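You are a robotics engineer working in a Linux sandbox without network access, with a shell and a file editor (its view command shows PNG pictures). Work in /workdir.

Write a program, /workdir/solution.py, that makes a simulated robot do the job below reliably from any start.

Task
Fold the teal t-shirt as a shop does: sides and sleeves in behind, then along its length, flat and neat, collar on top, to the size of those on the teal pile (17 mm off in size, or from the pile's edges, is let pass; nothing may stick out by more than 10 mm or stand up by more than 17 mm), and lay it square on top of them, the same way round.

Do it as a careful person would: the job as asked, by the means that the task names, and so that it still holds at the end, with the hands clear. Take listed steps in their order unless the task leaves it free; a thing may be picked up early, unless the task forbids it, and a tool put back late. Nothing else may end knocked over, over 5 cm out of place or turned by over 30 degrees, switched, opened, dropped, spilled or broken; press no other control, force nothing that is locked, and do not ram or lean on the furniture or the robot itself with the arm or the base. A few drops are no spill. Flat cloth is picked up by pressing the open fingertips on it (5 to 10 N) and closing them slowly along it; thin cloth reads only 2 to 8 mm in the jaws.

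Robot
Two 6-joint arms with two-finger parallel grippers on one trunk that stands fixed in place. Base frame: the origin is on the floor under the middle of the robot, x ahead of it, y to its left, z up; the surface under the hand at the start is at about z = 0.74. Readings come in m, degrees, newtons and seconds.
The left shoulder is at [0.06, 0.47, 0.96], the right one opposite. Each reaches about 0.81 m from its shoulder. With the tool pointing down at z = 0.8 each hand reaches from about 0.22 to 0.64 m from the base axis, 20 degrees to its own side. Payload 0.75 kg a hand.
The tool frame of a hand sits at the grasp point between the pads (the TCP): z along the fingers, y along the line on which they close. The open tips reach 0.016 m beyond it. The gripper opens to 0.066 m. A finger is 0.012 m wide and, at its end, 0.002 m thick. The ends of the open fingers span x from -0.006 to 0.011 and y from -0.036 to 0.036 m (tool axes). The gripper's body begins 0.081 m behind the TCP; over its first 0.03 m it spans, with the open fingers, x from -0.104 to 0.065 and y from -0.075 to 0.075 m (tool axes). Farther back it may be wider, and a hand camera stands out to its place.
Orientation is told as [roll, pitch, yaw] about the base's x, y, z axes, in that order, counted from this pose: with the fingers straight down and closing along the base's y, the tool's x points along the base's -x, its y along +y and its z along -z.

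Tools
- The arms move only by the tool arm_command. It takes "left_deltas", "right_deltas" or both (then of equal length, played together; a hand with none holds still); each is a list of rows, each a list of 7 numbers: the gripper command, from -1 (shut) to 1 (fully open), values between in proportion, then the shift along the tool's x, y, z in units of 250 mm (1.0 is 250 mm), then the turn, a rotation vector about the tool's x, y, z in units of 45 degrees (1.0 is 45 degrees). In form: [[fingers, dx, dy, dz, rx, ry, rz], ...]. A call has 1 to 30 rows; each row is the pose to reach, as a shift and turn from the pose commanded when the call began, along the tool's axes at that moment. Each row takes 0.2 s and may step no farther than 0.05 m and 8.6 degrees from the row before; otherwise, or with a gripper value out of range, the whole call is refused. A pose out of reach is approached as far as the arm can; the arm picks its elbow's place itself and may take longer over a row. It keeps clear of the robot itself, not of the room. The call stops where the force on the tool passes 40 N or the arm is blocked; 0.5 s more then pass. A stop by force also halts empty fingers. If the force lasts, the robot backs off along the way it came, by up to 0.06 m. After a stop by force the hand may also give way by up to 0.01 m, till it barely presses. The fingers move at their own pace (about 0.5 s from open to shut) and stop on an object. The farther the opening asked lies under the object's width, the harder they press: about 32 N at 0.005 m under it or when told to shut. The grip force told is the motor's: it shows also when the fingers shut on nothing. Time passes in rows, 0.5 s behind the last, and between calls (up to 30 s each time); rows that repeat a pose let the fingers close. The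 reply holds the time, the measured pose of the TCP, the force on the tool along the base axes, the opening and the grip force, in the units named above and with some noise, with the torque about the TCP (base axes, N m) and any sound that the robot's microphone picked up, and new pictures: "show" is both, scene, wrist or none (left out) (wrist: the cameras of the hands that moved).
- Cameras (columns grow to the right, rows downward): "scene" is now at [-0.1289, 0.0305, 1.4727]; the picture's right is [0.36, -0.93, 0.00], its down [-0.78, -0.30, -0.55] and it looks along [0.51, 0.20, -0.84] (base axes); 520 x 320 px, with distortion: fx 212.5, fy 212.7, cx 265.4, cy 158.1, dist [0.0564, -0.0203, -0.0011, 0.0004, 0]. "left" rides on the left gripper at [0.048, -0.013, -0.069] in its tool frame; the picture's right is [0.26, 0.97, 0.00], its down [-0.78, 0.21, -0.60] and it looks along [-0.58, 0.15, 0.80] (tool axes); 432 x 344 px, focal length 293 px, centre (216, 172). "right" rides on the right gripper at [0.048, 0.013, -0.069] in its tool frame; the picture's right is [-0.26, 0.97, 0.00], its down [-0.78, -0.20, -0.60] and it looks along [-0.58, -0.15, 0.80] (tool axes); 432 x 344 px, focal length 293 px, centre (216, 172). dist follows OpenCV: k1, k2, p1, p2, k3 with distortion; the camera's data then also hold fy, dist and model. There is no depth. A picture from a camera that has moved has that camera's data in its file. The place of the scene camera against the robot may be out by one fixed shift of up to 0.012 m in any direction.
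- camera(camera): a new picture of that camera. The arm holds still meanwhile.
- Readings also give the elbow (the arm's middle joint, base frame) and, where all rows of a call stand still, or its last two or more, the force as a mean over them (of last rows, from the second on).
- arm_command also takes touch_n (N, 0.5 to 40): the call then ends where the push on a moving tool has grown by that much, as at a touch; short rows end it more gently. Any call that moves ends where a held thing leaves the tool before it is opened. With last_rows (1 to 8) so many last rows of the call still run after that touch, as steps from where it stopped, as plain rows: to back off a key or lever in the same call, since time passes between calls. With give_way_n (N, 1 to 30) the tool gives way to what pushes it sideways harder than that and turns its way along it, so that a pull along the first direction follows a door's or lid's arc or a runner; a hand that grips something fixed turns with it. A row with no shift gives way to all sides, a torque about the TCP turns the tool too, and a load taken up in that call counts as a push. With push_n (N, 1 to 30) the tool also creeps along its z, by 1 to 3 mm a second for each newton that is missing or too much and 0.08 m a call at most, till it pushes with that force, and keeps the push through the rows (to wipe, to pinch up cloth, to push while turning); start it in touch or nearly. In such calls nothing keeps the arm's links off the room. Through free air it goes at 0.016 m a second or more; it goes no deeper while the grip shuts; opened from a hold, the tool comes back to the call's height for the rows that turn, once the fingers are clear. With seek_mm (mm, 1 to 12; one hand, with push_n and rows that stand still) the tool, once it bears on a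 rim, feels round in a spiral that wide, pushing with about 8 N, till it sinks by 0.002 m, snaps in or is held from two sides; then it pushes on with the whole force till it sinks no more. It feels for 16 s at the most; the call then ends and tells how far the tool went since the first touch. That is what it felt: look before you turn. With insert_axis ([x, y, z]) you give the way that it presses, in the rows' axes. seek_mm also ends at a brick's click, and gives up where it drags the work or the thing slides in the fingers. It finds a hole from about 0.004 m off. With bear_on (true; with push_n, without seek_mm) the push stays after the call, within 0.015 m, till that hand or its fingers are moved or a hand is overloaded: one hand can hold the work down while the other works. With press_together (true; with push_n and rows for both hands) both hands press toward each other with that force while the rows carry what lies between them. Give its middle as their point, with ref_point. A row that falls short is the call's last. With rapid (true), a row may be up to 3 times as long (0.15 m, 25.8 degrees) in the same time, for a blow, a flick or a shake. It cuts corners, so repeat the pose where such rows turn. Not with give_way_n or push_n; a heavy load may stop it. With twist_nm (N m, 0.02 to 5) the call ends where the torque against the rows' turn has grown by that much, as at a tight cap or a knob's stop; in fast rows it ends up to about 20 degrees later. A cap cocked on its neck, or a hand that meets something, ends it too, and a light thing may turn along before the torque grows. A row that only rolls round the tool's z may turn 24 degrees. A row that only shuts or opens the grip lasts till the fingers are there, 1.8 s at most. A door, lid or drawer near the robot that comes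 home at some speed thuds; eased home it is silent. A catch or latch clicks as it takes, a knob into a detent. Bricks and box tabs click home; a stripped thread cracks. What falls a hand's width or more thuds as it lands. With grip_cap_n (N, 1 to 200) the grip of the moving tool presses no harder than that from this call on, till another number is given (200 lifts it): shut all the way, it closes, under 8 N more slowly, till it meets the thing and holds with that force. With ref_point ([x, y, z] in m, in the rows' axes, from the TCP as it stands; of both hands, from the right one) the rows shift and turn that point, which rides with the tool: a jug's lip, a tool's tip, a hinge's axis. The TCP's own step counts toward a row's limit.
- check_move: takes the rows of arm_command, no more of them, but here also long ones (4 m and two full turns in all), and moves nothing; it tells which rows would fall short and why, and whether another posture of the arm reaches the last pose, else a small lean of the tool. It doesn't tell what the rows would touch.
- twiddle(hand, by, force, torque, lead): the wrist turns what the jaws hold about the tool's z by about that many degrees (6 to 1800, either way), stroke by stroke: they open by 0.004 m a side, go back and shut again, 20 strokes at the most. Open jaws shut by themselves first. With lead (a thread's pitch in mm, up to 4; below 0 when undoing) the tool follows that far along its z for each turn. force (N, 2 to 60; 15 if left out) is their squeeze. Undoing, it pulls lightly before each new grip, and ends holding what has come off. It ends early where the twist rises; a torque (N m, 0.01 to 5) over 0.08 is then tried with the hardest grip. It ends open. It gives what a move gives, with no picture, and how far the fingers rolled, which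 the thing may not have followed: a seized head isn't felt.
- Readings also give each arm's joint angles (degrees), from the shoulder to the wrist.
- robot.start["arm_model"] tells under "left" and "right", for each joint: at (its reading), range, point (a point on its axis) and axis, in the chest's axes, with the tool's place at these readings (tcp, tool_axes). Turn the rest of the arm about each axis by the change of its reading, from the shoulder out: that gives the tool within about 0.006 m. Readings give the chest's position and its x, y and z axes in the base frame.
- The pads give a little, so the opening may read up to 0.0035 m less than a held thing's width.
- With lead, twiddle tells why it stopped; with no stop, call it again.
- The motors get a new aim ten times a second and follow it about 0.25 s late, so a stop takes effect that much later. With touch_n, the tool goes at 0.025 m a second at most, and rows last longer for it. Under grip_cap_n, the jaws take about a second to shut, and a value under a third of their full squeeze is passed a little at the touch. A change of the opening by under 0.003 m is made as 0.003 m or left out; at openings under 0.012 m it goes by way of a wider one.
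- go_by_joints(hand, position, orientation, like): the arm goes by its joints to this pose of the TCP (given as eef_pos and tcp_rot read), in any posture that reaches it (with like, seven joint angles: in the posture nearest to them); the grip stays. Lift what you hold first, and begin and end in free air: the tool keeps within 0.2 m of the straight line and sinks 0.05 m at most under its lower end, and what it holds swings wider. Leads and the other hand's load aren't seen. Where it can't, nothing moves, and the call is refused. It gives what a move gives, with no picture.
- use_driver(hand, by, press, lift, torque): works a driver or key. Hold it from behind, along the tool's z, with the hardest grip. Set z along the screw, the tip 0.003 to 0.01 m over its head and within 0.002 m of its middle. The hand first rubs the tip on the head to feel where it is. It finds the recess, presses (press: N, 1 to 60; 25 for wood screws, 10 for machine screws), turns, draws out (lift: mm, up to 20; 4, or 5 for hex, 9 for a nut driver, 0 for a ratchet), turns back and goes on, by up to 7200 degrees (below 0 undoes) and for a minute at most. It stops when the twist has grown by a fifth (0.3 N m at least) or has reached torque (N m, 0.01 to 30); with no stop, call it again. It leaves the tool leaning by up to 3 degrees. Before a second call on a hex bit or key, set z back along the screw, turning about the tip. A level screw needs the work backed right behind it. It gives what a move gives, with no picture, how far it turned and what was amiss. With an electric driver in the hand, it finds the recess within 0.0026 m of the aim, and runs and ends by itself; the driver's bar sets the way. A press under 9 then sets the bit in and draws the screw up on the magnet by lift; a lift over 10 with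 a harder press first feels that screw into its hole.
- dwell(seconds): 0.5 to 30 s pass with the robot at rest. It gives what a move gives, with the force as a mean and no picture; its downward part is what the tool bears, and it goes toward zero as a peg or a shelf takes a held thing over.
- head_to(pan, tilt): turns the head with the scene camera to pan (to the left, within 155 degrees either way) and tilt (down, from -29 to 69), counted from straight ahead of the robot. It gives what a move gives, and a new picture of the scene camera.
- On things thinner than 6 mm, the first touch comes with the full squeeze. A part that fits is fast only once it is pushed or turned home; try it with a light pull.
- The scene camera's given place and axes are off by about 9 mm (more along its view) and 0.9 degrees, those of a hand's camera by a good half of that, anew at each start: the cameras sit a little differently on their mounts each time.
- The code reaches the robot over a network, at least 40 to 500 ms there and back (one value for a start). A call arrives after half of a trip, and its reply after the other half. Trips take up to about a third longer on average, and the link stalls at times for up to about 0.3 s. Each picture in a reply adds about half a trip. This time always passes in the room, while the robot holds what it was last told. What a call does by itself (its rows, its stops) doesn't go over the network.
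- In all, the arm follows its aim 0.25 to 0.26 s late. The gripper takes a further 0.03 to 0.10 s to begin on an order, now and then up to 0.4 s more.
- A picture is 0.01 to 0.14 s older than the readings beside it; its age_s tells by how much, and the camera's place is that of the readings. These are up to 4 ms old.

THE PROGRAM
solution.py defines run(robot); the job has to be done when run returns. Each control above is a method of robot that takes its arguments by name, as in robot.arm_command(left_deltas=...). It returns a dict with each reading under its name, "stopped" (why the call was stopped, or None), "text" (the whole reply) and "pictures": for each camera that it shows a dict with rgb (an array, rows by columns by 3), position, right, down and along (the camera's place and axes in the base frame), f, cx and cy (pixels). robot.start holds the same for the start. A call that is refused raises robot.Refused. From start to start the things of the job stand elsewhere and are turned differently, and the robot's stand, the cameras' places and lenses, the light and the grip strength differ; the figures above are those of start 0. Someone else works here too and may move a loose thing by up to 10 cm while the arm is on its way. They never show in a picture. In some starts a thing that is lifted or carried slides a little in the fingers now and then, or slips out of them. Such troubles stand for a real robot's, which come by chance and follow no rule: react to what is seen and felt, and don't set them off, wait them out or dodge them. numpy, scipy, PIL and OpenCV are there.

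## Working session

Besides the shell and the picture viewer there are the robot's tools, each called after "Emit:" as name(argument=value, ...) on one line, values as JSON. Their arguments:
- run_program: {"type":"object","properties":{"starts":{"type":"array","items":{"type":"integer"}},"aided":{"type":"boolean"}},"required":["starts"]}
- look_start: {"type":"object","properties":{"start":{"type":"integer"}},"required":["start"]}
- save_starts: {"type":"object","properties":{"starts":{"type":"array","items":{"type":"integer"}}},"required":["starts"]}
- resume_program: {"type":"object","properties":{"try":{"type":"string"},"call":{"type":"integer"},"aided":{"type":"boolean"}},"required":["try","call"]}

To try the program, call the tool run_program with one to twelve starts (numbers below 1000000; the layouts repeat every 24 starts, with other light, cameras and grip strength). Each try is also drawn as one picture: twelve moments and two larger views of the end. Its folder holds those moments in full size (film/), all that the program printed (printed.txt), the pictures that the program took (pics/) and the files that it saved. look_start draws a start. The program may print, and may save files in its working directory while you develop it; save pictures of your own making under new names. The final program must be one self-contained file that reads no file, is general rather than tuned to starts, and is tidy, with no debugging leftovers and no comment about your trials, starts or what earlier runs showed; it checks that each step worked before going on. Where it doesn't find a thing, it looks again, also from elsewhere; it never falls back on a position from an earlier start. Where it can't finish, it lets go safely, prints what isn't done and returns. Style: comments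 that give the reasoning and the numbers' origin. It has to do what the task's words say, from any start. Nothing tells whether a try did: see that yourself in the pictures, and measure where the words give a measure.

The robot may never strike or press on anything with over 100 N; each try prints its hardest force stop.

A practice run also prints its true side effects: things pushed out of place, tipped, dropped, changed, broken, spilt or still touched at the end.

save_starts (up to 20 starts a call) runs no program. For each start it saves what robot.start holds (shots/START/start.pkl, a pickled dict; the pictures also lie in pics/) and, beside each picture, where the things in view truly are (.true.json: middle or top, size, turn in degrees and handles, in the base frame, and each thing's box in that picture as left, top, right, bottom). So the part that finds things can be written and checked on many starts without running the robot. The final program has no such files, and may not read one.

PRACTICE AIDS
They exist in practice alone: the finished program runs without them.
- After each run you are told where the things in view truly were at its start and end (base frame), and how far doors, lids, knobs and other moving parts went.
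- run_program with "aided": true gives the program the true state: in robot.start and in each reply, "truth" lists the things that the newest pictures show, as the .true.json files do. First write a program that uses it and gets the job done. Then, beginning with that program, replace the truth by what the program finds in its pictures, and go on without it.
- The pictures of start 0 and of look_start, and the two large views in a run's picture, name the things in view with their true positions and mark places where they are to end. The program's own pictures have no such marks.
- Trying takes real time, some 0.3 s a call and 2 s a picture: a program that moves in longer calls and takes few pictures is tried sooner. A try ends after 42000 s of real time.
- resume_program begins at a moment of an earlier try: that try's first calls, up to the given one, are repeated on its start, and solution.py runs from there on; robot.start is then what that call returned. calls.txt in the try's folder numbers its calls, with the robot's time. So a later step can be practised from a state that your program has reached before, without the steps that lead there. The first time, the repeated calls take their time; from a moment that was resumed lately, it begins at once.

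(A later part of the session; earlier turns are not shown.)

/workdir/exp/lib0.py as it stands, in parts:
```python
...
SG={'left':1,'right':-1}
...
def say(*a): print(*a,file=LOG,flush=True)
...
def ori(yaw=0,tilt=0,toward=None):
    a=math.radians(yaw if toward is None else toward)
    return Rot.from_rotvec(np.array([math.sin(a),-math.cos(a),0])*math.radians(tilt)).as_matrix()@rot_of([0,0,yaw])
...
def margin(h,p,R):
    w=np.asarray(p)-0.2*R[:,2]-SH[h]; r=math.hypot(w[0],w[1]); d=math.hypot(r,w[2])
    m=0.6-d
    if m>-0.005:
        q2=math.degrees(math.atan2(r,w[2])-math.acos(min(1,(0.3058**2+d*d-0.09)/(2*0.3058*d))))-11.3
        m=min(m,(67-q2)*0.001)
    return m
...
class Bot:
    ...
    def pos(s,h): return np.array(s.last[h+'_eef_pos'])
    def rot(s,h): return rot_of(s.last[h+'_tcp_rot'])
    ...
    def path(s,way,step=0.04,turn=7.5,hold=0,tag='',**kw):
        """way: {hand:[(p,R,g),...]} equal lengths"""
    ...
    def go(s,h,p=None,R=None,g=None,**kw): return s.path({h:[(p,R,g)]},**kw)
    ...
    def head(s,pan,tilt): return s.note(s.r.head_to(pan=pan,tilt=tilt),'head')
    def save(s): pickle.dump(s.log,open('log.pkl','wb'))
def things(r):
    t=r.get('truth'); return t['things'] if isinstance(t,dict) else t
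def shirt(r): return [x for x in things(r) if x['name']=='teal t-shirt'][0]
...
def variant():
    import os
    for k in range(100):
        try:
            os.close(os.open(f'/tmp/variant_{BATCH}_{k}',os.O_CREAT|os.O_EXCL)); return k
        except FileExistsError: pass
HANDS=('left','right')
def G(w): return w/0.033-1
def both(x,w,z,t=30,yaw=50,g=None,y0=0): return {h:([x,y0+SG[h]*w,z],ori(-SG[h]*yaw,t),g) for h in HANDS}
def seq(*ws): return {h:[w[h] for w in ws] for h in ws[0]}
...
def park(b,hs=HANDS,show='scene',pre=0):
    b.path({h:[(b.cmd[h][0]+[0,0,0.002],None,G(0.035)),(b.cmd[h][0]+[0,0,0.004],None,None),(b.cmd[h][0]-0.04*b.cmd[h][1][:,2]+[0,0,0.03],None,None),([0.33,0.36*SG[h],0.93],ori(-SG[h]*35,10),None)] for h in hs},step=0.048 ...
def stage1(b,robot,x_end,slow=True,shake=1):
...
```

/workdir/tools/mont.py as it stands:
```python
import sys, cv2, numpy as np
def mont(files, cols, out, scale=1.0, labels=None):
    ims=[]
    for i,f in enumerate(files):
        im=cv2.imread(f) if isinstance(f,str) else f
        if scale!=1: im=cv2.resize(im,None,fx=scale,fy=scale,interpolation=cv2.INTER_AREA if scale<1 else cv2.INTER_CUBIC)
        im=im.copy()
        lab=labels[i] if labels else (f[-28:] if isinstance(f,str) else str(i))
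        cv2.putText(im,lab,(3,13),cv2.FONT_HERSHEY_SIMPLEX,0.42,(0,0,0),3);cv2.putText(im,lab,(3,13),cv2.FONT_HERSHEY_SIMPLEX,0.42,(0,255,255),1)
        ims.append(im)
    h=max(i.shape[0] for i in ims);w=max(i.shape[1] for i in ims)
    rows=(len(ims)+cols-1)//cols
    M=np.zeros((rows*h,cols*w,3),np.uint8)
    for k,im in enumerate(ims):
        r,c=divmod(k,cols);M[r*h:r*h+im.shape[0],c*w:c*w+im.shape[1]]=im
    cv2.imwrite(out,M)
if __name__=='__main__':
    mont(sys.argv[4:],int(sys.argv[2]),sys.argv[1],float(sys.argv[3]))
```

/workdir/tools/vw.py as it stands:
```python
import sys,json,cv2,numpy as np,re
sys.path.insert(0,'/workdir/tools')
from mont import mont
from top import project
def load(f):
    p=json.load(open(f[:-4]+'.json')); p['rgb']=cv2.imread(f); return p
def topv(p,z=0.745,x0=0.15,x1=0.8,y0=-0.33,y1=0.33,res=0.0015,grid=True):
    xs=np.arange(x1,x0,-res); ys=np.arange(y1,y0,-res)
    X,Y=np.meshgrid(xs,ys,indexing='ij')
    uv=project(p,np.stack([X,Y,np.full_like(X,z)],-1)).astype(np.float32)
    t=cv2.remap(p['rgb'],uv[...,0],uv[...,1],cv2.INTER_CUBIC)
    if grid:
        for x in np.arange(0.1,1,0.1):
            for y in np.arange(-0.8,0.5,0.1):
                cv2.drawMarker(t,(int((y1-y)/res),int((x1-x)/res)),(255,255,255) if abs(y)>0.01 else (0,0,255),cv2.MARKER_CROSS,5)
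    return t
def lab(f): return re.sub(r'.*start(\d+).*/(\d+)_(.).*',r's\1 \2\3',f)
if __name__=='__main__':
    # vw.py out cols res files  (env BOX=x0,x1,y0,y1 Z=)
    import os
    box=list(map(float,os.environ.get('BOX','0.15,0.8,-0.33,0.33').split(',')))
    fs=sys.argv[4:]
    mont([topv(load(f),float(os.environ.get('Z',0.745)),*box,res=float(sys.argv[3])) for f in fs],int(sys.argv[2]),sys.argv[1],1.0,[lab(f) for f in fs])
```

Emit:
run_program(starts=[0,1,2,3,4,5,6,7,8,9,10,11], aided=true)

```text
start 0: the program ran to its end; ended at 44 s after 13 calls; force stops 0; side effects: none; picture: runs/007_start0/film.png
truly, at the start (base frame, m): teal t-shirt middle [0.423, 0.073, 0.768], its own corners (two of the hem, then the upper outer ends) [[0.37, 0.112, 0.742], [0.367, 0.02, 0.742], [0.386, -0.016, 0.741], [0.41, 0.166, 0.741]], the middle of its top edge [0.51, 0.02, 0.742], 21% lying open; folded teal t-shirt middle [0.45, -0.392, 0.792], turned -94.0 degrees
truly, at the end (base frame, m): teal t-shirt middle [0.475, -0.006, 0.744], its own corners (two of the hem, then the upper outer ends) [[0.69, 0.152, 0.742], [0.693, -0.155, 0.742], [0.384, -0.16, 0.741], [0.385, 0.18, 0.741]], the middle of its top edge [0.278, -0.015, 0.742], 93% lying open; folded teal t-shirt middle [0.45, -0.392, 0.792], turned -94.0 degrees; folded teal t-shirt middle [0.453, -0.401, 0.771], turned -93.0 degrees; folded teal t-shirt middle [0.458, -0.397, 0.75], turned -95.0 degrees

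start 1: the program ran to its end; ended at 57 s after 13 calls; force stops 0; side effects: none; picture: runs/007_start1/film.png
truly, at the start (base frame, m): teal t-shirt middle [0.398, 0.022, 0.768], its own corners (two of the hem, then the upper outer ends) [[0.335, 0.039, 0.742], [0.365, -0.048, 0.742], [0.395, -0.075, 0.741], [0.353, 0.104, 0.741]], the middle of its top edge [0.498, 0.003, 0.742], 21% lying open
truly, at the end (base frame, m): teal t-shirt middle [0.469, -0.008, 0.744], its own corners (two of the hem, then the upper outer ends) [[0.682, 0.146, 0.747], [0.687, -0.152, 0.753], [0.383, -0.174, 0.746], [0.373, 0.194, 0.741]], the middle of its top edge [0.272, -0.02, 0.742], 95% lying open; folded teal t-shirt middle [0.501, -0.489, 0.792], turned -91.0 degrees; folded teal t-shirt middle [0.506, -0.496, 0.771], turned -90.0 degrees; folded teal t-shirt middle [0.51, -0.492, 0.75], turned -93.0 degrees

start 2: the program ran to its end; ended at 36 s after 12 calls; force stops 0; side effects: none; picture: runs/007_start2/film.png
truly, at the start (base frame, m): teal t-shirt middle [0.386, -0.03, 0.768], its own corners (two of the hem, then the upper outer ends) [[0.321, -0.022, 0.742], [0.363, -0.104, 0.742], [0.397, -0.125, 0.741], [0.329, 0.045, 0.741]], the middle of its top edge [0.487, -0.034, 0.742], 20% lying open; folded teal t-shirt middle [0.357, -0.592, 0.792], turned -117.0 degrees; folded teal t-shirt middle [0.356, -0.596, 0.771], turned -116.0 degrees; folded teal t-shirt middle [0.363, -0.593, 0.75], turned -119.0 degrees
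truly, at the end (base frame, m): teal t-shirt middle [0.395, 0.059, 0.746], its own corners (two of the hem, then the upper outer ends) [[0.544, 0.265, 0.742], [0.612, -0.042, 0.742], [0.434, -0.164, 0.75], [0.322, 0.191, 0.757]], the middle of its top edge [0.374, 0.08, 0.755], 72% lying open

start 3: the program ran to its end; ended at 51 s after 13 calls; force stops 0; side effects: none; picture: runs/007_start3/film.png
truly, at the start (base frame, m): teal t-shirt middle [0.446, -0.095, 0.768], its own corners (two of the hem, then the upper outer ends) [[0.388, -0.065, 0.742], [0.399, -0.156, 0.742], [0.423, -0.189, 0.741], [0.419, -0.006, 0.741]], the middle of its top edge [0.54, -0.135, 0.742], 21% lying open
truly, at the end (base frame, m): teal t-shirt middle [0.473, 0.0, 0.744], its own corners (two of the hem, then the upper outer ends) [[0.689, 0.158, 0.742], [0.692, -0.148, 0.753], [0.399, -0.196, 0.741], [0.395, 0.185, 0.741]], the middle of its top edge [0.274, -0.004, 0.743], 93% lying open; folded teal t-shirt middle [0.443, -0.523, 0.792], turned -74.0 degrees; folded teal t-shirt middle [0.45, -0.528, 0.771], turned -73.0 degrees; folded teal t-shirt middle [0.453, -0.518, 0.75], turned -75.0 degrees

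start 4: the program ran to its end; ended at 36 s after 12 calls; force stops 0; side effects: none; picture: runs/007_start4/film.png
truly, at the start (base frame, m): teal t-shirt middle [0.535, -0.14, 0.768], its own corners (two of the hem, then the upper outer ends) [[0.474, -0.116, 0.742], [0.494, -0.206, 0.742], [0.521, -0.236, 0.741], [0.499, -0.054, 0.741]], the middle of its top edge [0.632, -0.17, 0.742], 20% lying open; folded teal t-shirt middle [0.541, -0.53, 0.792], turned -78.0 degrees
truly, at the end (base frame, m): teal t-shirt middle [0.389, 0.073, 0.746], its own corners (two of the hem, then the upper outer ends) [[0.508, 0.295, 0.742], [0.62, -0.009, 0.742], [0.42, -0.175, 0.748], [0.302, 0.22, 0.758]], the middle of its top edge [0.41, 0.086, 0.746], 69% lying open; folded teal t-shirt middle [0.541, -0.53, 0.792], turned -78.0 degrees; folded teal t-shirt middle [0.547, -0.531, 0.771], turned -77.0 degrees

start 5: the program ran to its end; ended at 42 s after 12 calls; force stops 0; side effects: none; picture: runs/007_start5/film.png
truly, at the start (base frame, m): teal t-shirt middle [0.4, -0.067, 0.768], its own corners (two of the hem, then the upper outer ends) [[0.336, -0.052, 0.742], [0.369, -0.138, 0.742], [0.4, -0.164, 0.741], [0.352, 0.013, 0.741]], the middle of its top edge [0.501, -0.083, 0.742], 20% lying open
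truly, at the end (base frame, m): teal t-shirt middle [0.394, 0.07, 0.745], its own corners (two of the hem, then the upper outer ends) [[0.535, 0.28, 0.742], [0.62, -0.035, 0.743], [0.426, -0.166, 0.75], [0.311, 0.216, 0.755]], the middle of its top edge [0.403, 0.086, 0.746], 70% lying open

start 6: the program ran to its end; ended at 40 s after 12 calls; force stops 0; side effects: none; picture: runs/007_start6/film.png
truly, at the start (base frame, m): teal t-shirt middle [0.457, 0.142, 0.768], its own corners (two of the hem, then the upper outer ends) [[0.392, 0.152, 0.742], [0.431, 0.069, 0.742], [0.465, 0.046, 0.741], [0.403, 0.218, 0.741]], the middle of its top edge [0.558, 0.134, 0.742], 21% lying open; folded teal t-shirt middle [0.473, -0.405, 0.792], turned -57.0 degrees; folded teal t-shirt middle [0.479, -0.413, 0.771], turned -56.0 degrees; folded teal t-shirt middle [0.48, -0.405, 0.75], turned -59.0 degrees
truly, at the end (base frame, m): teal t-shirt middle [0.39, 0.073, 0.746], its own corners (two of the hem, then the upper outer ends) [[0.523, 0.29, 0.742], [0.619, -0.023, 0.745], [0.414, -0.17, 0.749], [0.301, 0.229, 0.758]], the middle of its top edge [0.407, 0.086, 0.746], 70% lying open; folded teal t-shirt middle [0.473, -0.405, 0.792], turned -57.0 degrees; folded teal t-shirt middle [0.479, -0.413, 0.771], turned -56.0 degrees; folded teal t-shirt middle [0.48, -0.405, 0.75], turned -59.0 degrees

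start 7: the program ran to its end; ended at 37 s after 13 calls; force stops 0; side effects: none; picture: runs/007_start7/film.png
truly, at the start (base frame, m): teal t-shirt middle [0.464, -0.069, 0.768], its own corners (two of the hem, then the upper outer ends) [[0.412, -0.03, 0.742], [0.407, -0.121, 0.742], [0.425, -0.158, 0.741], [0.454, 0.023, 0.741]], the middle of its top edge [0.549, -0.125, 0.742], 20% lying open; folded teal t-shirt middle [0.427, -0.647, 0.792], turned -112.0 degrees; folded teal t-shirt middle [0.426, -0.655, 0.771], turned -110.0 degrees; folded teal t-shirt middle [0.433, -0.649, 0.75], turned -113.0 degrees
truly, at the end (base frame, m): teal t-shirt middle [0.425, -0.143, 0.755], its own corners (two of the hem, then the upper outer ends) [[0.548, -0.067, 0.742], [0.686, -0.153, 0.742], [0.391, -0.257, 0.748], [0.207, -0.086, 0.719]], the middle of its top edge [0.339, -0.159, 0.741], 48% lying open

start 8: the program ran to its end; ended at 42 s after 12 calls; force stops 0; side effects: none; picture: runs/007_start8/film.png
truly, at the start (base frame, m): teal t-shirt middle [0.381, -0.036, 0.768], its own corners (two of the hem, then the upper outer ends) [[0.33, 0.005, 0.742], [0.321, -0.086, 0.742], [0.338, -0.123, 0.741], [0.373, 0.057, 0.741]], the middle of its top edge [0.464, -0.095, 0.742], 20% lying open; folded teal t-shirt middle [0.325, -0.515, 0.792], turned -70.0 degrees; folded teal t-shirt middle [0.331, -0.522, 0.771], turned -69.0 degrees; folded teal t-shirt middle [0.335, -0.512, 0.75], turned -72.0 degrees
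truly, at the end (base frame, m): teal t-shirt middle [0.4, 0.052, 0.746], its own corners (two of the hem, then the upper outer ends) [[0.566, 0.236, 0.75], [0.623, -0.068, 0.745], [0.406, -0.166, 0.744], [0.348, 0.162, 0.764]], the middle of its top edge [0.382, 0.074, 0.746], 71% lying open; folded teal t-shirt middle [0.325, -0.515, 0.792], turned -70.0 degrees; folded teal t-shirt middle [0.331, -0.522, 0.771], turned -69.0 degrees; folded teal t-shirt middle [0.335, -0.512, 0.75], turned -72.0 degrees

start 9: the program ran to its end; ended at 38 s after 13 calls; force stops 0; side effects: none; picture: runs/007_start9/film.png
truly, at the start (base frame, m): teal t-shirt middle [0.358, -0.017, 0.768], its own corners (two of the hem, then the upper outer ends) [[0.307, 0.025, 0.742], [0.298, -0.067, 0.742], [0.315, -0.104, 0.741], [0.351, 0.076, 0.741]], the middle of its top edge [0.441, -0.076, 0.742], 21% lying open
truly, at the end (base frame, m): teal t-shirt middle [0.472, -0.012, 0.745], its own corners (two of the hem, then the upper outer ends) [[0.682, 0.146, 0.742], [0.691, -0.159, 0.744], [0.382, -0.166, 0.745], [0.374, 0.208, 0.744]], the middle of its top edge [0.276, -0.019, 0.742], 91% lying open

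start 10: the program ran to its end; ended at 39 s after 12 calls; force stops 0; side effects: none; picture: runs/007_start10/film.png
truly, at the start (base frame, m): teal t-shirt middle [0.392, 0.057, 0.768], its own corners (two of the hem, then the upper outer ends) [[0.333, 0.086, 0.742], [0.345, -0.005, 0.742], [0.37, -0.037, 0.741], [0.364, 0.146, 0.741]], the middle of its top edge [0.486, 0.018, 0.742], 20% lying open; folded teal t-shirt middle [0.401, -0.423, 0.792], turned -119.0 degrees
truly, at the end (base frame, m): teal t-shirt middle [0.392, 0.076, 0.745], its own corners (two of the hem, then the upper outer ends) [[0.521, 0.293, 0.742], [0.622, -0.018, 0.743], [0.417, -0.171, 0.745], [0.307, 0.228, 0.753]], the middle of its top edge [0.411, 0.087, 0.746], 71% lying open; folded teal t-shirt middle [0.401, -0.423, 0.792], turned -119.0 degrees; folded teal t-shirt middle [0.398, -0.426, 0.771], turned -118.0 degrees; folded teal t-shirt middle [0.406, -0.424, 0.75], turned -121.0 degrees

start 11: the program ran to its end; ended at 53 s after 13 calls; force stops 0; side effects: none; picture: runs/007_start11/film.png
truly, at the start (base frame, m): teal t-shirt middle [0.446, 0.076, 0.768], its own corners (two of the hem, then the upper outer ends) [[0.381, 0.069, 0.742], [0.44, -0.001, 0.742], [0.478, -0.015, 0.741], [0.375, 0.136, 0.741]], the middle of its top edge [0.546, 0.094, 0.742], 20% lying open; folded teal t-shirt middle [0.354, -0.384, 0.792], turned -82.0 degrees; folded teal t-shirt middle [0.36, -0.385, 0.771], turned -81.0 degrees; folded teal t-shirt middle [0.365, -0.379, 0.75], turned -84.0 degrees
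truly, at the end (base frame, m): teal t-shirt middle [0.474, -0.004, 0.744], its own corners (two of the hem, then the upper outer ends) [[0.689, 0.157, 0.742], [0.689, -0.157, 0.75], [0.4, -0.204, 0.75], [0.368, 0.189, 0.741]], the middle of its top edge [0.278, -0.011, 0.742], 94% lying open; folded teal t-shirt middle [0.354, -0.384, 0.792], turned -82.0 degrees; folded teal t-shirt middle [0.36, -0.385, 0.771], turned -81.0 degrees; folded teal t-shirt middle [0.365, -0.379, 0.75], turned -84.0 degrees
```

```bash
cd /workdir; for s in $(seq 0 11); do echo $s $(sed -n 1,2p runs/007_start$s/log.txt) $(grep -E '^\[.*pinch' -A2 runs/007_start$s/log.txt | grep -oE 'gap [0-9.]* [0-9.]*' | tr '\n' ' ') $(grep -E '^\[' runs/007_start$s/log.txt | tail -1 | grep -o 'real=[0-9]*') $(grep -c 'reach' runs/007_start$s/log.txt); done; grep -E '^\[' runs/007_start0/log.txt | cut -c1-200; grep -E '^\[' runs/007_start4/log.txt | cut -c1-250; python3 tools/vw.py v/m.png 6 0.0021 $(for s in $(seq 0 11); do ls runs/007_start$s/pics/*_scene.png | sed -n 5p;  done) $(for s in $(seq 0 11); do ls runs/007_start$s/pics/*_scene.png | tail -1;  done)
```

```text
0 variant 9 slow False A True shake 1 gap 0.0021 32.2 gap 0.0023 31.4 gap 0.0031 32.4 gap 0.0031 32.3 real=383 0
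1 variant 4 slow True A True shake 2 gap 0.0029 5.9 gap 0.0018 33.3 gap 0.0034 33.1 gap 0.0032 14.5 real=489 0
2 variant 11 slow False A False shake 1 gap 0.0013 33.3 gap 0.0018 33.1 gap 0.0036 11.9 gap 0.0 21.3 real=379 0
3 variant 8 slow True A True shake 1 gap 0.0038 3.3 gap 0.0019 24.8 gap 0.0035 25.3 gap 0.0035 9.5 real=454 0
4 variant 2 slow True A False shake 1 gap 0.0031 4.3 gap 0.0016 32.9 gap 0.0032 32.7 gap 0.0 26.0 real=371 0
5 variant 6 slow True A False shake 2 gap 0.0029 29.0 gap 0.0017 28.5 gap 0.0038 10.6 gap 0.0 22.5 real=421 0
6 variant 3 slow False A False shake 1 gap 0.0021 32.5 gap 0.0018 32.9 gap 0.0038 9.3 gap 0.0 21.4 real=393 0
7 variant 5 slow False A True shake 2 gap 0.0024 23.6 gap 0.0018 23.6 gap 0.0 17.3 gap 0.0032 23.9 real=336 0
8 variant 10 slow True A False shake 1 gap 0.0027 20.8 gap 0.0021 4.1 gap 0.0033 21.1 gap 0.0 16.4 real=408 0
9 variant 1 slow False A True shake 1 gap 0.0025 33.3 gap 0.0022 33.1 gap 0.002 33.2 gap 0.0039 32.9 real=354 0
10 variant 7 slow False A False shake 2 gap 0.0017 33.2 gap 0.0017 33.5 gap 0.0036 15.0 gap 0.0 21.3 real=373 0
11 variant 0 slow True A True shake 1 gap 0.0028 25.5 gap 0.0028 3.4 gap 0.0035 9.5 gap 0.0032 8.8 real=483 0
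[1] head t=1.5 real=1 stop=None []
[2] down both t=4.8 real=10 stop=None []
[3] pinch both t=8.9 real=55 stop=None []
[4] lift both t=12.4 real=109 stop=None []
[5] shake both t=15.0 real=140 stop=None []
[6] lay both t=19.6 real=194 stop=None []
[7] park both t=22.0 real=214 stop=None []
[8] down both t=25.2 real=220 stop=None []
[9] pinch both t=28.4 real=264 stop=None []
[10] lift2 both t=32.7 real=317 stop=None []
[11] lay2 both t=37.6 real=363 stop=None []
[12] park both t=41.1 real=381 stop=None []
[13]  both t=43.1 real=383 stop=None []
[1] head t=1.2 real=1 stop=None []
[2] down both t=3.9 real=7 stop=None []
[3] pinch both t=12.2 real=147 stop=None []
[4] lift both t=15.3 real=193 stop=None []
[5] shake both t=17.4 real=217 stop=None []
[6] lay both t=21.2 real=257 stop=None []
[7] park both t=23.5 real=268 stop=None []
[8] down both t=25.9 real=274 stop=None []
[9] pinch both t=29.2 real=318 stop=None []
[10] lay2 both t=32.1 real=357 stop=None []
[11] park both t=34.5 real=370 stop=None []
[12]  both t=36.2 real=371 stop=None []
```

View /workdir/v/m.png

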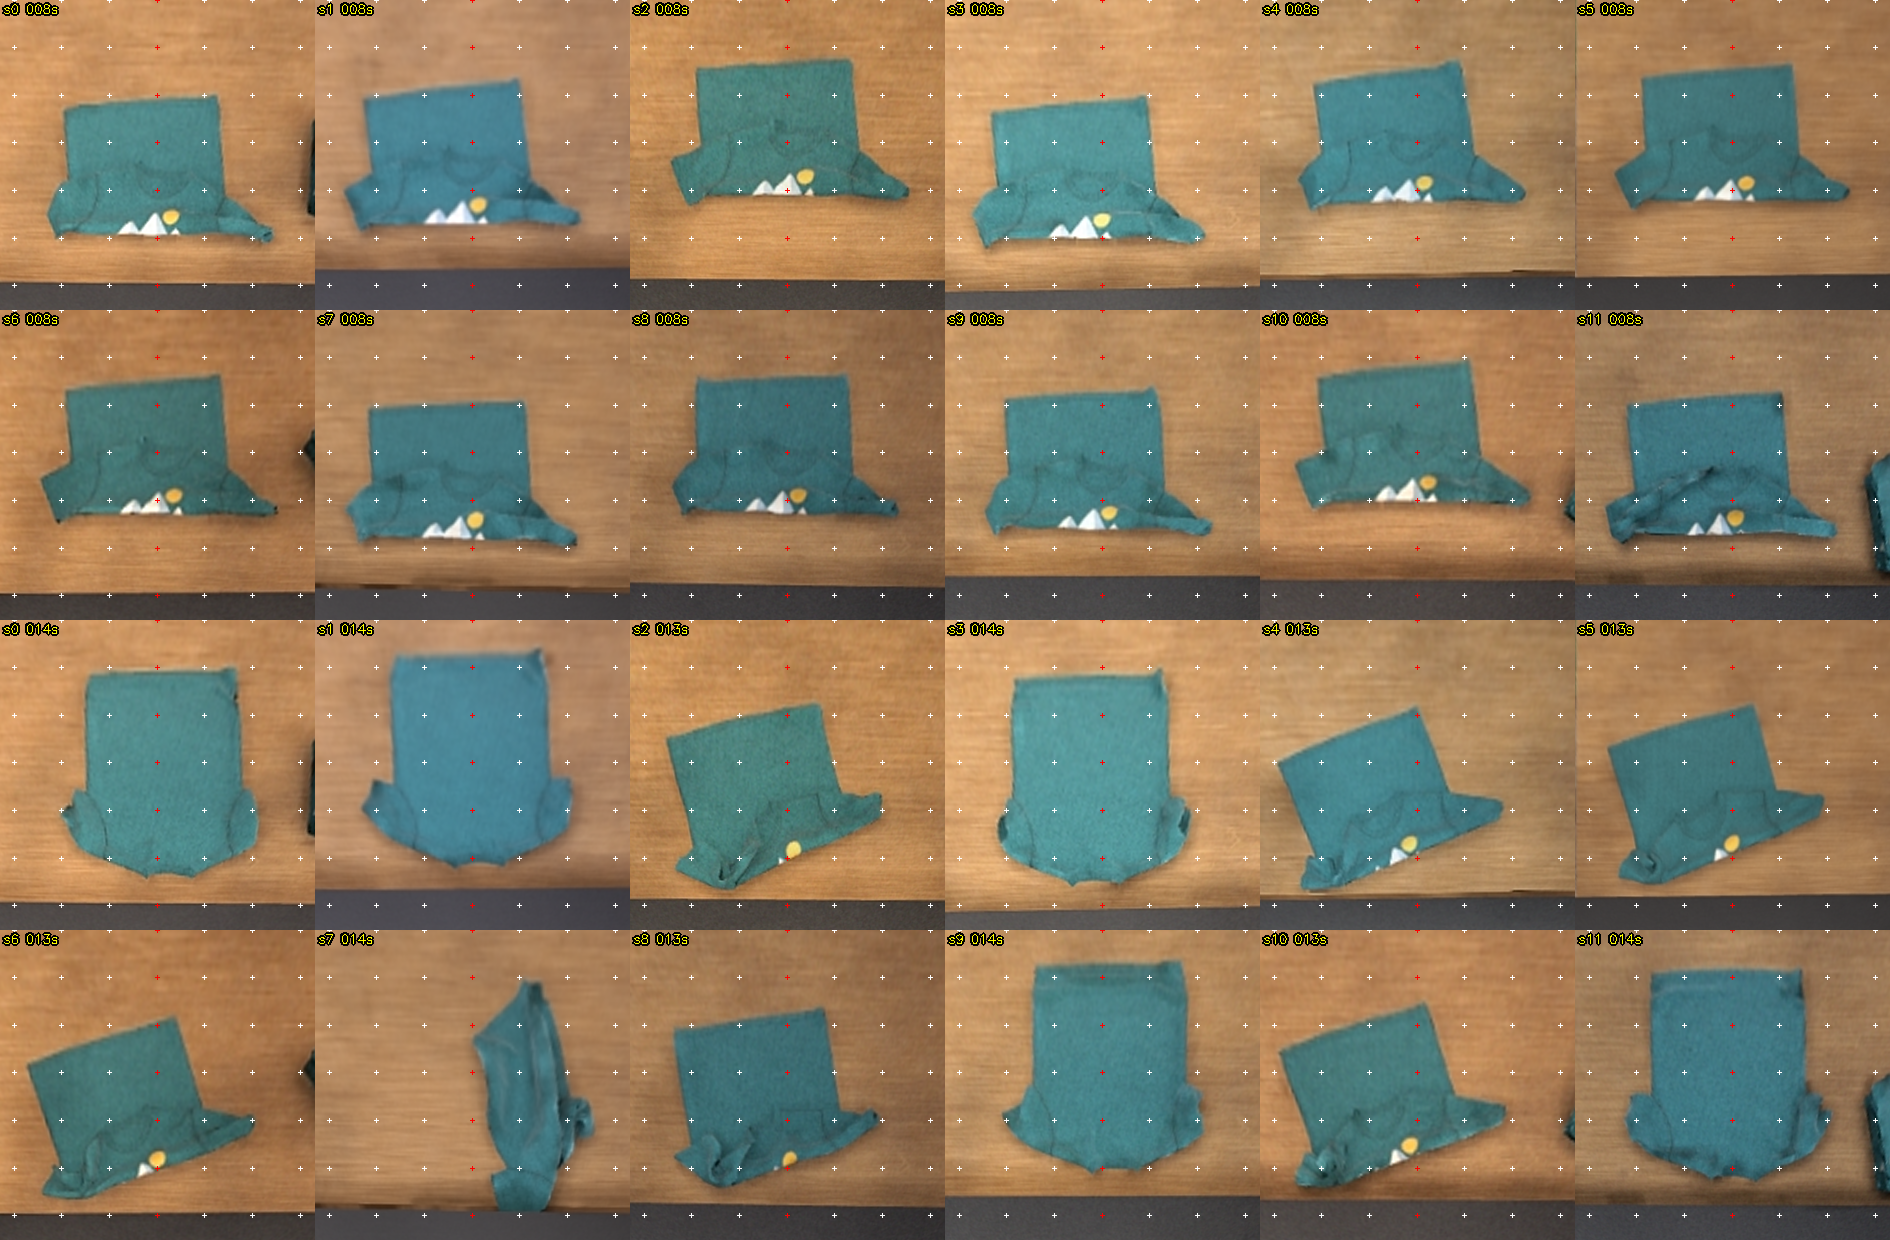

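```bash
cd /workdir; python3 tools/mont.py v/m.png 6 0.72 $(for s in 0 3 7 9; do ls runs/007_start$s/pics/0{09,10,15}_{left,right}.png | sort -t_ -k3; done) 2>&1; ls runs/007_start0/pics | grep png | tr '\n' ' '; grep -A3 -E '^\[(7|8|9)\]' runs/007_start7/log.txt | cut -c1-200
```

```text
000_left.png 000_right.png 000_scene.png 001_scene.png 002_left.png 002_right.png 003_left.png 003_right.png 005_scene.png 006_scene.png 008_scene.png 009_left.png 009_right.png 010_left.png 010_right.png 012_scene.png 014_scene.png 015_left.png 015_right.png [7] park both t=18.8 real=185 stop=None []
     left [0.3261, 0.3584, 0.9191] [-0.8, -9.0, -34.9] err [ -4.  -2. -11.] F [-0.8, 0.5, -1.6] gap 0.0354 0.0
     right [0.3245, -0.3564, 0.9212] [0.5, -8.7, 35.0] err [-6.  4. -9.] F [-0.7, 0.0, -0.7] gap 0.0348 0.1
     shirt [[0.586, 0.204, 0.742], [0.608, -0.121, 0.742], [0.333, -0.218, 0.741], [0.387, 0.236, 0.742]] [0.461, -0.006, 0.746] 0.67 0.769
[8] down both t=21.4 real=189 stop=None []
     left [0.5646, 0.1918, 0.7614] [-0.4, -9.5, -29.3] err [-1.  5. -5.] F [-2.4, 1.6, 2.6] gap 0.0382 0.0
     right [0.5835, -0.1083, 0.7627] [0.1, -15.2, 34.6] err [ 0. -0. -3.] F [0.2, 0.1, 1.0] gap 0.0408 0.1
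     shirt [[0.586, 0.204, 0.742], [0.608, -0.121, 0.742], [0.333, -0.218, 0.741], [0.387, 0.236, 0.742]] [0.461, -0.006, 0.746] 0.66 0.769
[9] pinch both t=24.7 real=228 stop=None []
     left [0.5667, 0.186, 0.7606] [-0.4, -10.0, -29.5] err [ 1. -1. -5.] F [-3.3, 2.1, 5.5] gap 0.0 17.3
     right [0.584, -0.101, 0.7593] [0.3, -16.2, 34.9] err [ 0.  7. -7.] F [-3.0, -1.5, 6.3] gap 0.0032 23.9
     shirt [[0.59, 0.204, 0.742], [0.599, -0.105, 0.744], [0.341, -0.217, 0.741], [0.397, 0.236, 0.743]] [0.472, -0.008, 0.746] 0.65 0.768
```

View /workdir/v/m.png

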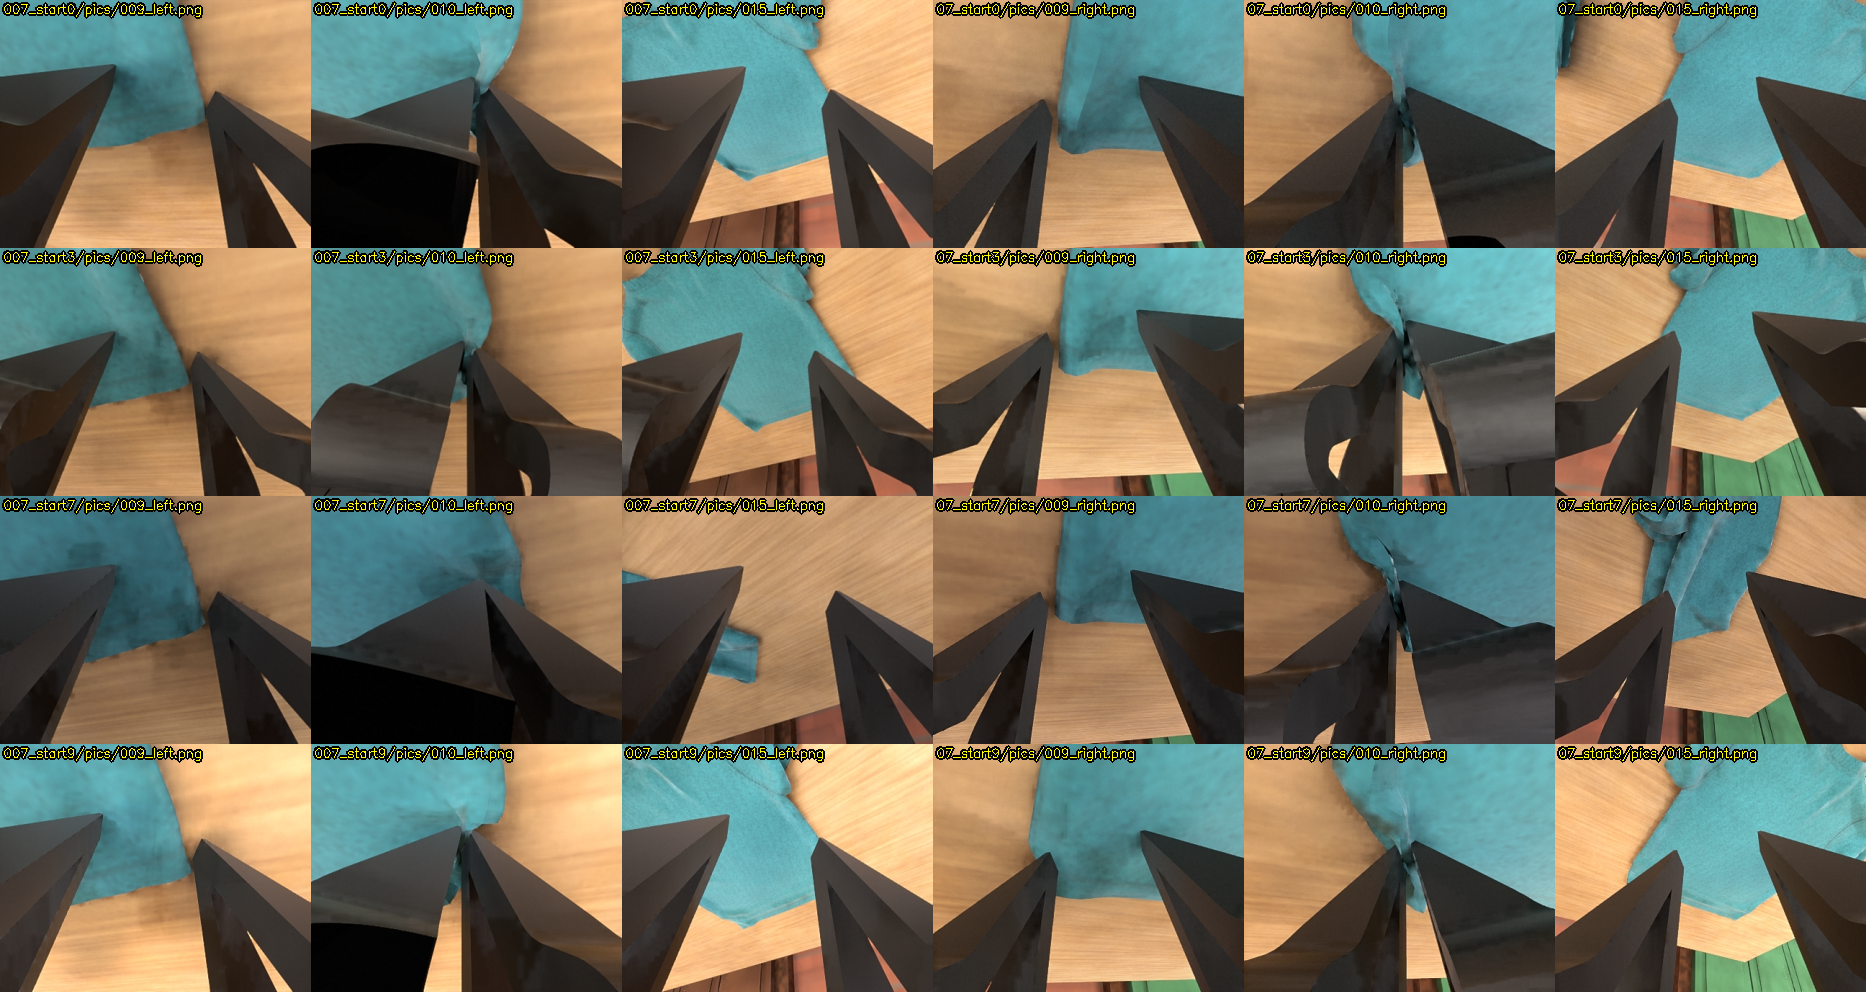

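```bash
cd /workdir; cat >> exp/lib0.py <<'E'
def project(p,P):
    d=P-np.array(p['position']); x=d@np.array(p['right']); y=d@np.array(p['down']); z=d@np.array(p['along'])
    x=x/z;y=y/z
    if 'dist' in p:
        k1,k2,p1,p2,k3=p['dist']; r2=x*x+y*y; f=1+k1*r2+k2*r2*r2+k3*r2**3
        x,y=x*f+2*p1*x*y+p2*(r2+2*x*x), y*f+p1*(r2+2*y*y)+2*p2*x*y
    return np.stack([x*p['f']+p['cx'], y*p.get('fy',p['f'])+p['cy']],-1)
def outline(p,near,z=0.744):
    res=0.002; xs=np.arange(0.2,0.85,res); ys=np.arange(-0.8,0.45,res)
    X,Y=np.meshgrid(xs,ys,indexing='ij')
    uv=project(p,np.stack([X,Y,np.full_like(X,z)],-1)).astype(np.float32)
    t=cv2.remap(p['rgb'].astype(np.float32),uv[...,0],uv[...,1],cv2.INTER_LINEAR)
    s=(np.minimum(t[...,1],t[...,2])-t[...,0])/(t.sum(-1)+10)
    core=cv2.morphologyEx((s>0.08).astype(np.uint8),cv2.MORPH_OPEN,np.ones((3,3)))
    m=(cv2.dilate(core,np.ones((7,7)))>0)&(s>-0.04)
    cs,_=cv2.findContours(m.astype(np.uint8),cv2.RETR_EXTERNAL,cv2.CHAIN_APPROX_NONE)
    cs=[np.c_[xs[c[:,0,1]],ys[c[:,0,0]]] for c in cs if cv2.contourArea(c)>1000]
    return min(cs,key=lambda c:np.linalg.norm(c.mean(0)-near))
def lean(R,n,deg):
    """wrist leans toward n"""
    return Rot.from_rotvec(np.array([-n[1],n[0],0])*math.radians(deg)).as_matrix()@R
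def edge_ori(h,p,yaw,n,roll=7,lo=0,z=0.749):
    for t in np.arange(lo,62,2.0):
        R=lean(ori(yaw,t),n,roll)
        if margin(h,np.r_[p[:2],z]+[0,0,0.014]-0.0*R[:,2],R)>0: break
    return R
def tcp(tip,R): return np.asarray(tip)-0.016*R[:,2]
def epinch(b,P,R,width=0.04,push=5,above=0.06,z=0.742,tries=3):
    hs=list(P); gaps={}
    for it in range(tries):
        T={h:tcp(np.r_[P[h][:2],z+0.002],R[h])-R[h][:,2]*0.008 for h in hs}
        b.path({h:[(T[h]+[0,0,above if it==0 else 0.012],R[h],G(width)),(T[h],R[h],G(width))] for h in hs},step=0.048,turn=8.4,show='wrist',tag='down')
        b.path({h:[(None,None,None)]*4+[(T[h]+[0.0006*((i+1)%2),0,0],None,g) for i,g in enumerate([G(width/2),-1,-1,-1])] for h in hs},push_n=push+2*it,show='wrist',tag='pinch')
        hs=[h for h in hs if b.last[h+'_finger_gap']<0.001]
        if not hs: return True
    return False
def tip_of(b,h): return b.pos(h)+0.016*b.rot(h)[:,2]
def arc(p0,p1,R0_,R1,height,n=6):
    sl=Slerp([0,1],Rot.from_matrix([R0_,R1])); out=[]
    for i in range(1,n+1):
        a=math.pi*i/n; u=(1-math.cos(a))/2
        R=sl(u).as_matrix(); p=p0+(p1-p0)*u+[0,0,height*math.sin(a)]
        out.append((tcp(p,R),R,None))
    return out
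def leave(b,h,p,R,up=0.05):
    return [(p+[0,0,0.001],R,G(0.012)),(p+[0,0,0.002],R,G(0.025)),(p+[0,0,0.003],R,None),(p-0.02*R[:,2]+[0,0,up],R,None)]
PARK={h:([0.33,0.36*SG[h],0.93],ori(-SG[h]*35,10),None) for h in HANDS}
E
cat > exp/e6.py <<'E'
BATCH='e6'
def run(robot):
    b=Bot(robot)
    try: job(b,robot)
    finally: b.save()
def job(b,robot):
    k=variant()
    along=(0.09,0.125)[k%2]; high=(k//2)%2; style=(k//4)%3
    say('variant',k,'along',along,'high',high,'style',style)
    b.head(-8,45)
    pile=[t for t in things(b.last) if t['name'].startswith('folded')]
    stage1(b,robot,0.31,False,1)
    def frame():
        sh=shirt(b.last); oc=np.array(sh['own_corners'])[:,:2]
        u=oc[0]-oc[1]; w=np.linalg.norm(u); u/=w
        return oc,u,np.array([u[1],-u[0]]),w,np.array(sh['neck'])[:2]
    oc,u,a,w,neck=frame()
    if abs(w-0.32)>0.03: return
    P={'left':oc[0]-0.012*u-0.016*a,'right':oc[1]+0.012*u-0.016*a}
    R={h:edge_ori(h,P[h],-SG[h]*20,u*SG[h]) for h in HANDS}
    if not epinch(b,P,R): return
    w=0.157
    b.path(seq({h:(b.pos(h)+[-0.02,0,0.06],None) for h in HANDS},both(0.35,w,1.1,40,40),both(0.21,w,1.23,50,50),both(0.21,w,1.17,45,50),both(0.575,w,0.82,30,25),both(0.64,w,0.77,30,20)),step=0.045,turn=8.4,tag='lay2')
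    park(b)
    r=b.last; oc,u,a,w,neck=frame()
    C=outline(r['pictures']['scene'],(oc[0]+oc[1]+2*neck)/4)
    # shift so that the outline's hem corners meet the true ones
    C=C+(oc[0]+oc[1])/2-(C[np.argmax(C@(a+u))]+C[np.argmax(C@(a-u))])/2
    hem=(oc[0]+oc[1])/2; a=hem-neck; a/=np.linalg.norm(a); u=np.array([-a[1],a[0]])
    O=hem-0.43*a; al=(C-O)@a; la=(C-O)@u
    say('length',al.min(),al.max(),'hem',hem,'a',a)
    F=0.0905
    def sidefold(P,R,tag):
        if not epinch(b,P,R): return False
        for h in HANDS:
            p0=tip_of(b,h); l0=(P[h]-O)@u
            p1=np.r_[P[h]-u*2*(l0-SG[h]*F),0.753]
            R1=edge_ori(h,p1,-SG[h]*(20 if tag=='hem' else 0),u*SG[h])
            way=arc(p0,p1,b.rot(h),R1,(abs(l0)-F)*(0.95 if high else 0.6))
            b.path({h:way+leave(b,h,way[-1][0],R1)+[PARK[h]]},step=0.045,turn=8.4,tag=tag,show='scene')
        return True
    P={};R={}
    for h in HANDS:
        m=abs(al-along)<0.01; l=(la[m]*SG[h]).max(); say('sleeve',h,l)
        P[h]=O+a*along+u*SG[h]*(l-0.012); R[h]=edge_ori(h,P[h],0,u*SG[h])
    if not sidefold(P,R,'sleeve'): return
    C2=outline(b.last['pictures']['scene'],O+0.2*a)
    oc=frame()[0]
    P={'left':oc[0]-0.012*u-0.025*a,'right':oc[1]+0.012*u-0.025*a}
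    R={h:edge_ori(h,P[h],-SG[h]*20,u*SG[h]) for h in HANDS}
    if not sidefold(P,R,'hem'): return
    b.path({'left':[([0.42,0.13,0.97],ori(-60,10))],'right':[([0.30,-0.13,0.97],ori(60,10))]},show='wrist',step=0.048,turn=8.4)
    oc,_,_,_,neck=frame()
    O=neck-0.018*a; hem=(oc[0]+oc[1])/2; L=(hem-O)@a; say('L',L)
    P={h:O+a*0.022+u*SG[h]*0.072 for h in HANDS}
    R={h:edge_ori(h,P[h],-SG[h]*70,-a,roll=4,lo=22) for h in HANDS}
    if not epinch(b,P,R,0.045): return
    way={}
    for h in HANDS:
        p1=np.r_[P[h]+a*(L-0.022-0.014),0.764]; R1=edge_ori(h,p1,-SG[h]*45,-a,roll=0,z=0.757)
        w_=arc(tip_of(b,h),p1,b.rot(h),R1,0.16 if high else 0.11,10)
        way[h]=w_+leave(b,h,w_[-1][0],R1)+[(np.array([0.5,0.25*SG[h],0.9]),None,None),PARK[h]]
    b.path(way,step=0.045,turn=8.4,tag='length',show='scene')
    b.go('right',[0.46,-0.06,0.95],ori(50,10),show='wrist',step=0.048,turn=8.4)
    C=outline(b.last['pictures'].get('scene') or b.log[-2][1]['pictures']['scene'],O+0.3*a,0.75)
    C=C+np.array(shirt(b.last)['corners'])[:,:2].mean(0)-(C.max(0)+C.min(0))/2
    al=(C-O)@a; la=(C-O)@u; say('package',al.min(),al.max(),la.min(),la.max())
    cr=O+a*(al.min()+0.018)+u*np.mean([np.percentile(la,3),np.percentile(la,97)])
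    h='right'; ya=math.degrees(math.atan2(a[1],a[0]))
    R0_=edge_ori(h,cr,ya+90,-a,roll=7)
    if not epinch(b,{h:cr},{h:R0_},0.06): return
    pile=[t for t in things(b.last)+pile if t['name'].startswith('folded') and t['centre'][2]>0.785][0]
    pa=math.radians(pile['yaw']+90); A=np.array([math.cos(pa),math.sin(pa),0]); pc=np.r_[pile['centre'][:2],0]
    p0=tip_of(b,h); a3=np.r_[a,0]; Z=np.array([0,0,1.])
    def W(tip,R): return (tcp(tip,R),R,None)
    Rh=ori(ya+90); Rp=ori(math.degrees(pa)+90); Rl=lean(Rp,-A,(25,45,10)[style])
    top=0.802
    b.path({h:[W(p0+0.03*Z,R0_),W(p0+0.12*Z+0.0*a3+[0,-0.05,0],Rh),W(p0+0.31*Z+[0,-0.12,0],Rh)]},step=0.04,turn=8.4,tag='lift',show='both')
    end=pc-A*(0.1145-0.006)+Z*(top+0.012)
    if style==2: way=[W(pc+A*0.13+Z*(top+0.25),Rp),W(pc+A*0.125+Z*(top+0.21),Rp),W(end+0.05*A+0.04*Z,Rl),W(end,Rl)]
    else: way=[W(pc+A*0.16+Z*(top+0.25),lean(Rp,-A,15)),W(pc+A*0.15+Z*(top+0.16),lean(Rp,-A,15)),W(end+0.10*A+0.07*Z,Rl),W(end,Rl)]
    b.path({h:way},step=0.04,turn=8.4,tag='place',show='both')
    p,R=b.cmd[h]
    b.path({h:[(p+0.001*Z,R,G(0.02)),(p+0.002*Z,R,G(0.035)),(p+0.003*Z,R,None),(p-0.04*R[:,2]-0.02*A+0.02*Z,R,None),(pc-0.05*A+Z*1.0,ori(math.degrees(pa)+45,0),1)]},step=0.048,turn=8.4,tag='leave',show='both')
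    b.go(h,[0.35,-0.1,1.0],ori(45),show='scene',step=0.048,turn=8.4)
E
cat exp/lib0.py exp/e6.py > solution.py; python3 - <<'E'
import os; os.chdir('/tmp')
exec(open('/workdir/exp/lib0.py').read())
for h,p,yaw,n in (('left',[0.64,0.15],-20,[0,1]),('left',[0.64,0.03],-20,[0,1]),('right',[0.64,-0.07],45,[-1,0]),('right',[0.45,0],90,[-1,0]),('left',[0.33,-0.01],0,[0,1])):
    R=edge_ori(h,np.array(p),yaw,n); print(h,p,np.round(R[:,2],2),np.round(R[:,1],2),np.round(np.degrees(np.arccos(-R[2,2]))))
E
```

```text
left [0.64, 0.15] [ 0.29 -0.22 -0.93] [ 0.34  0.93 -0.11] 21.0
left [0.64, 0.03] [ 0.81 -0.35 -0.46] [ 0.34  0.93 -0.11] 63.0
right [0.64, -0.07] [ 0.49  0.4  -0.77] [-0.7   0.71 -0.09] 39.0
right [0.45, 0] [ 0.12  0.03 -0.99] [-0.99  0.   -0.12] 7.0
left [0.33, -0.01] [ 0.   -0.12 -0.99] [ 0.    0.99 -0.12] 7.0
```

```bash
cd /workdir; python3 - <<'E'
s=open('exp/e6.py').read()
s=s.replace("""            R1=edge_ori(h,p1,-SG[h]*(20 if tag=='hem' else 0),u*SG[h])
""","""            while True:
                R1=edge_ori(h,p1,-SG[h]*(34 if tag=='hem' else 0),u*SG[h],roll=3,z=0.753)
                if -R1[2,2]>math.cos(math.radians(49)): break
                p1[0]-=0.003; say('short')
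""")
s=s.replace("both(0.575,w,0.82,30,25),both(0.64,w,0.77,30,20)","both(0.57,w,0.82,28,25),both(0.635,w,0.77,28,20)")
open('exp/e6.py','w').write(s)
E
cat exp/lib0.py exp/e6.py > solution.py
```

```text
(no output)
```

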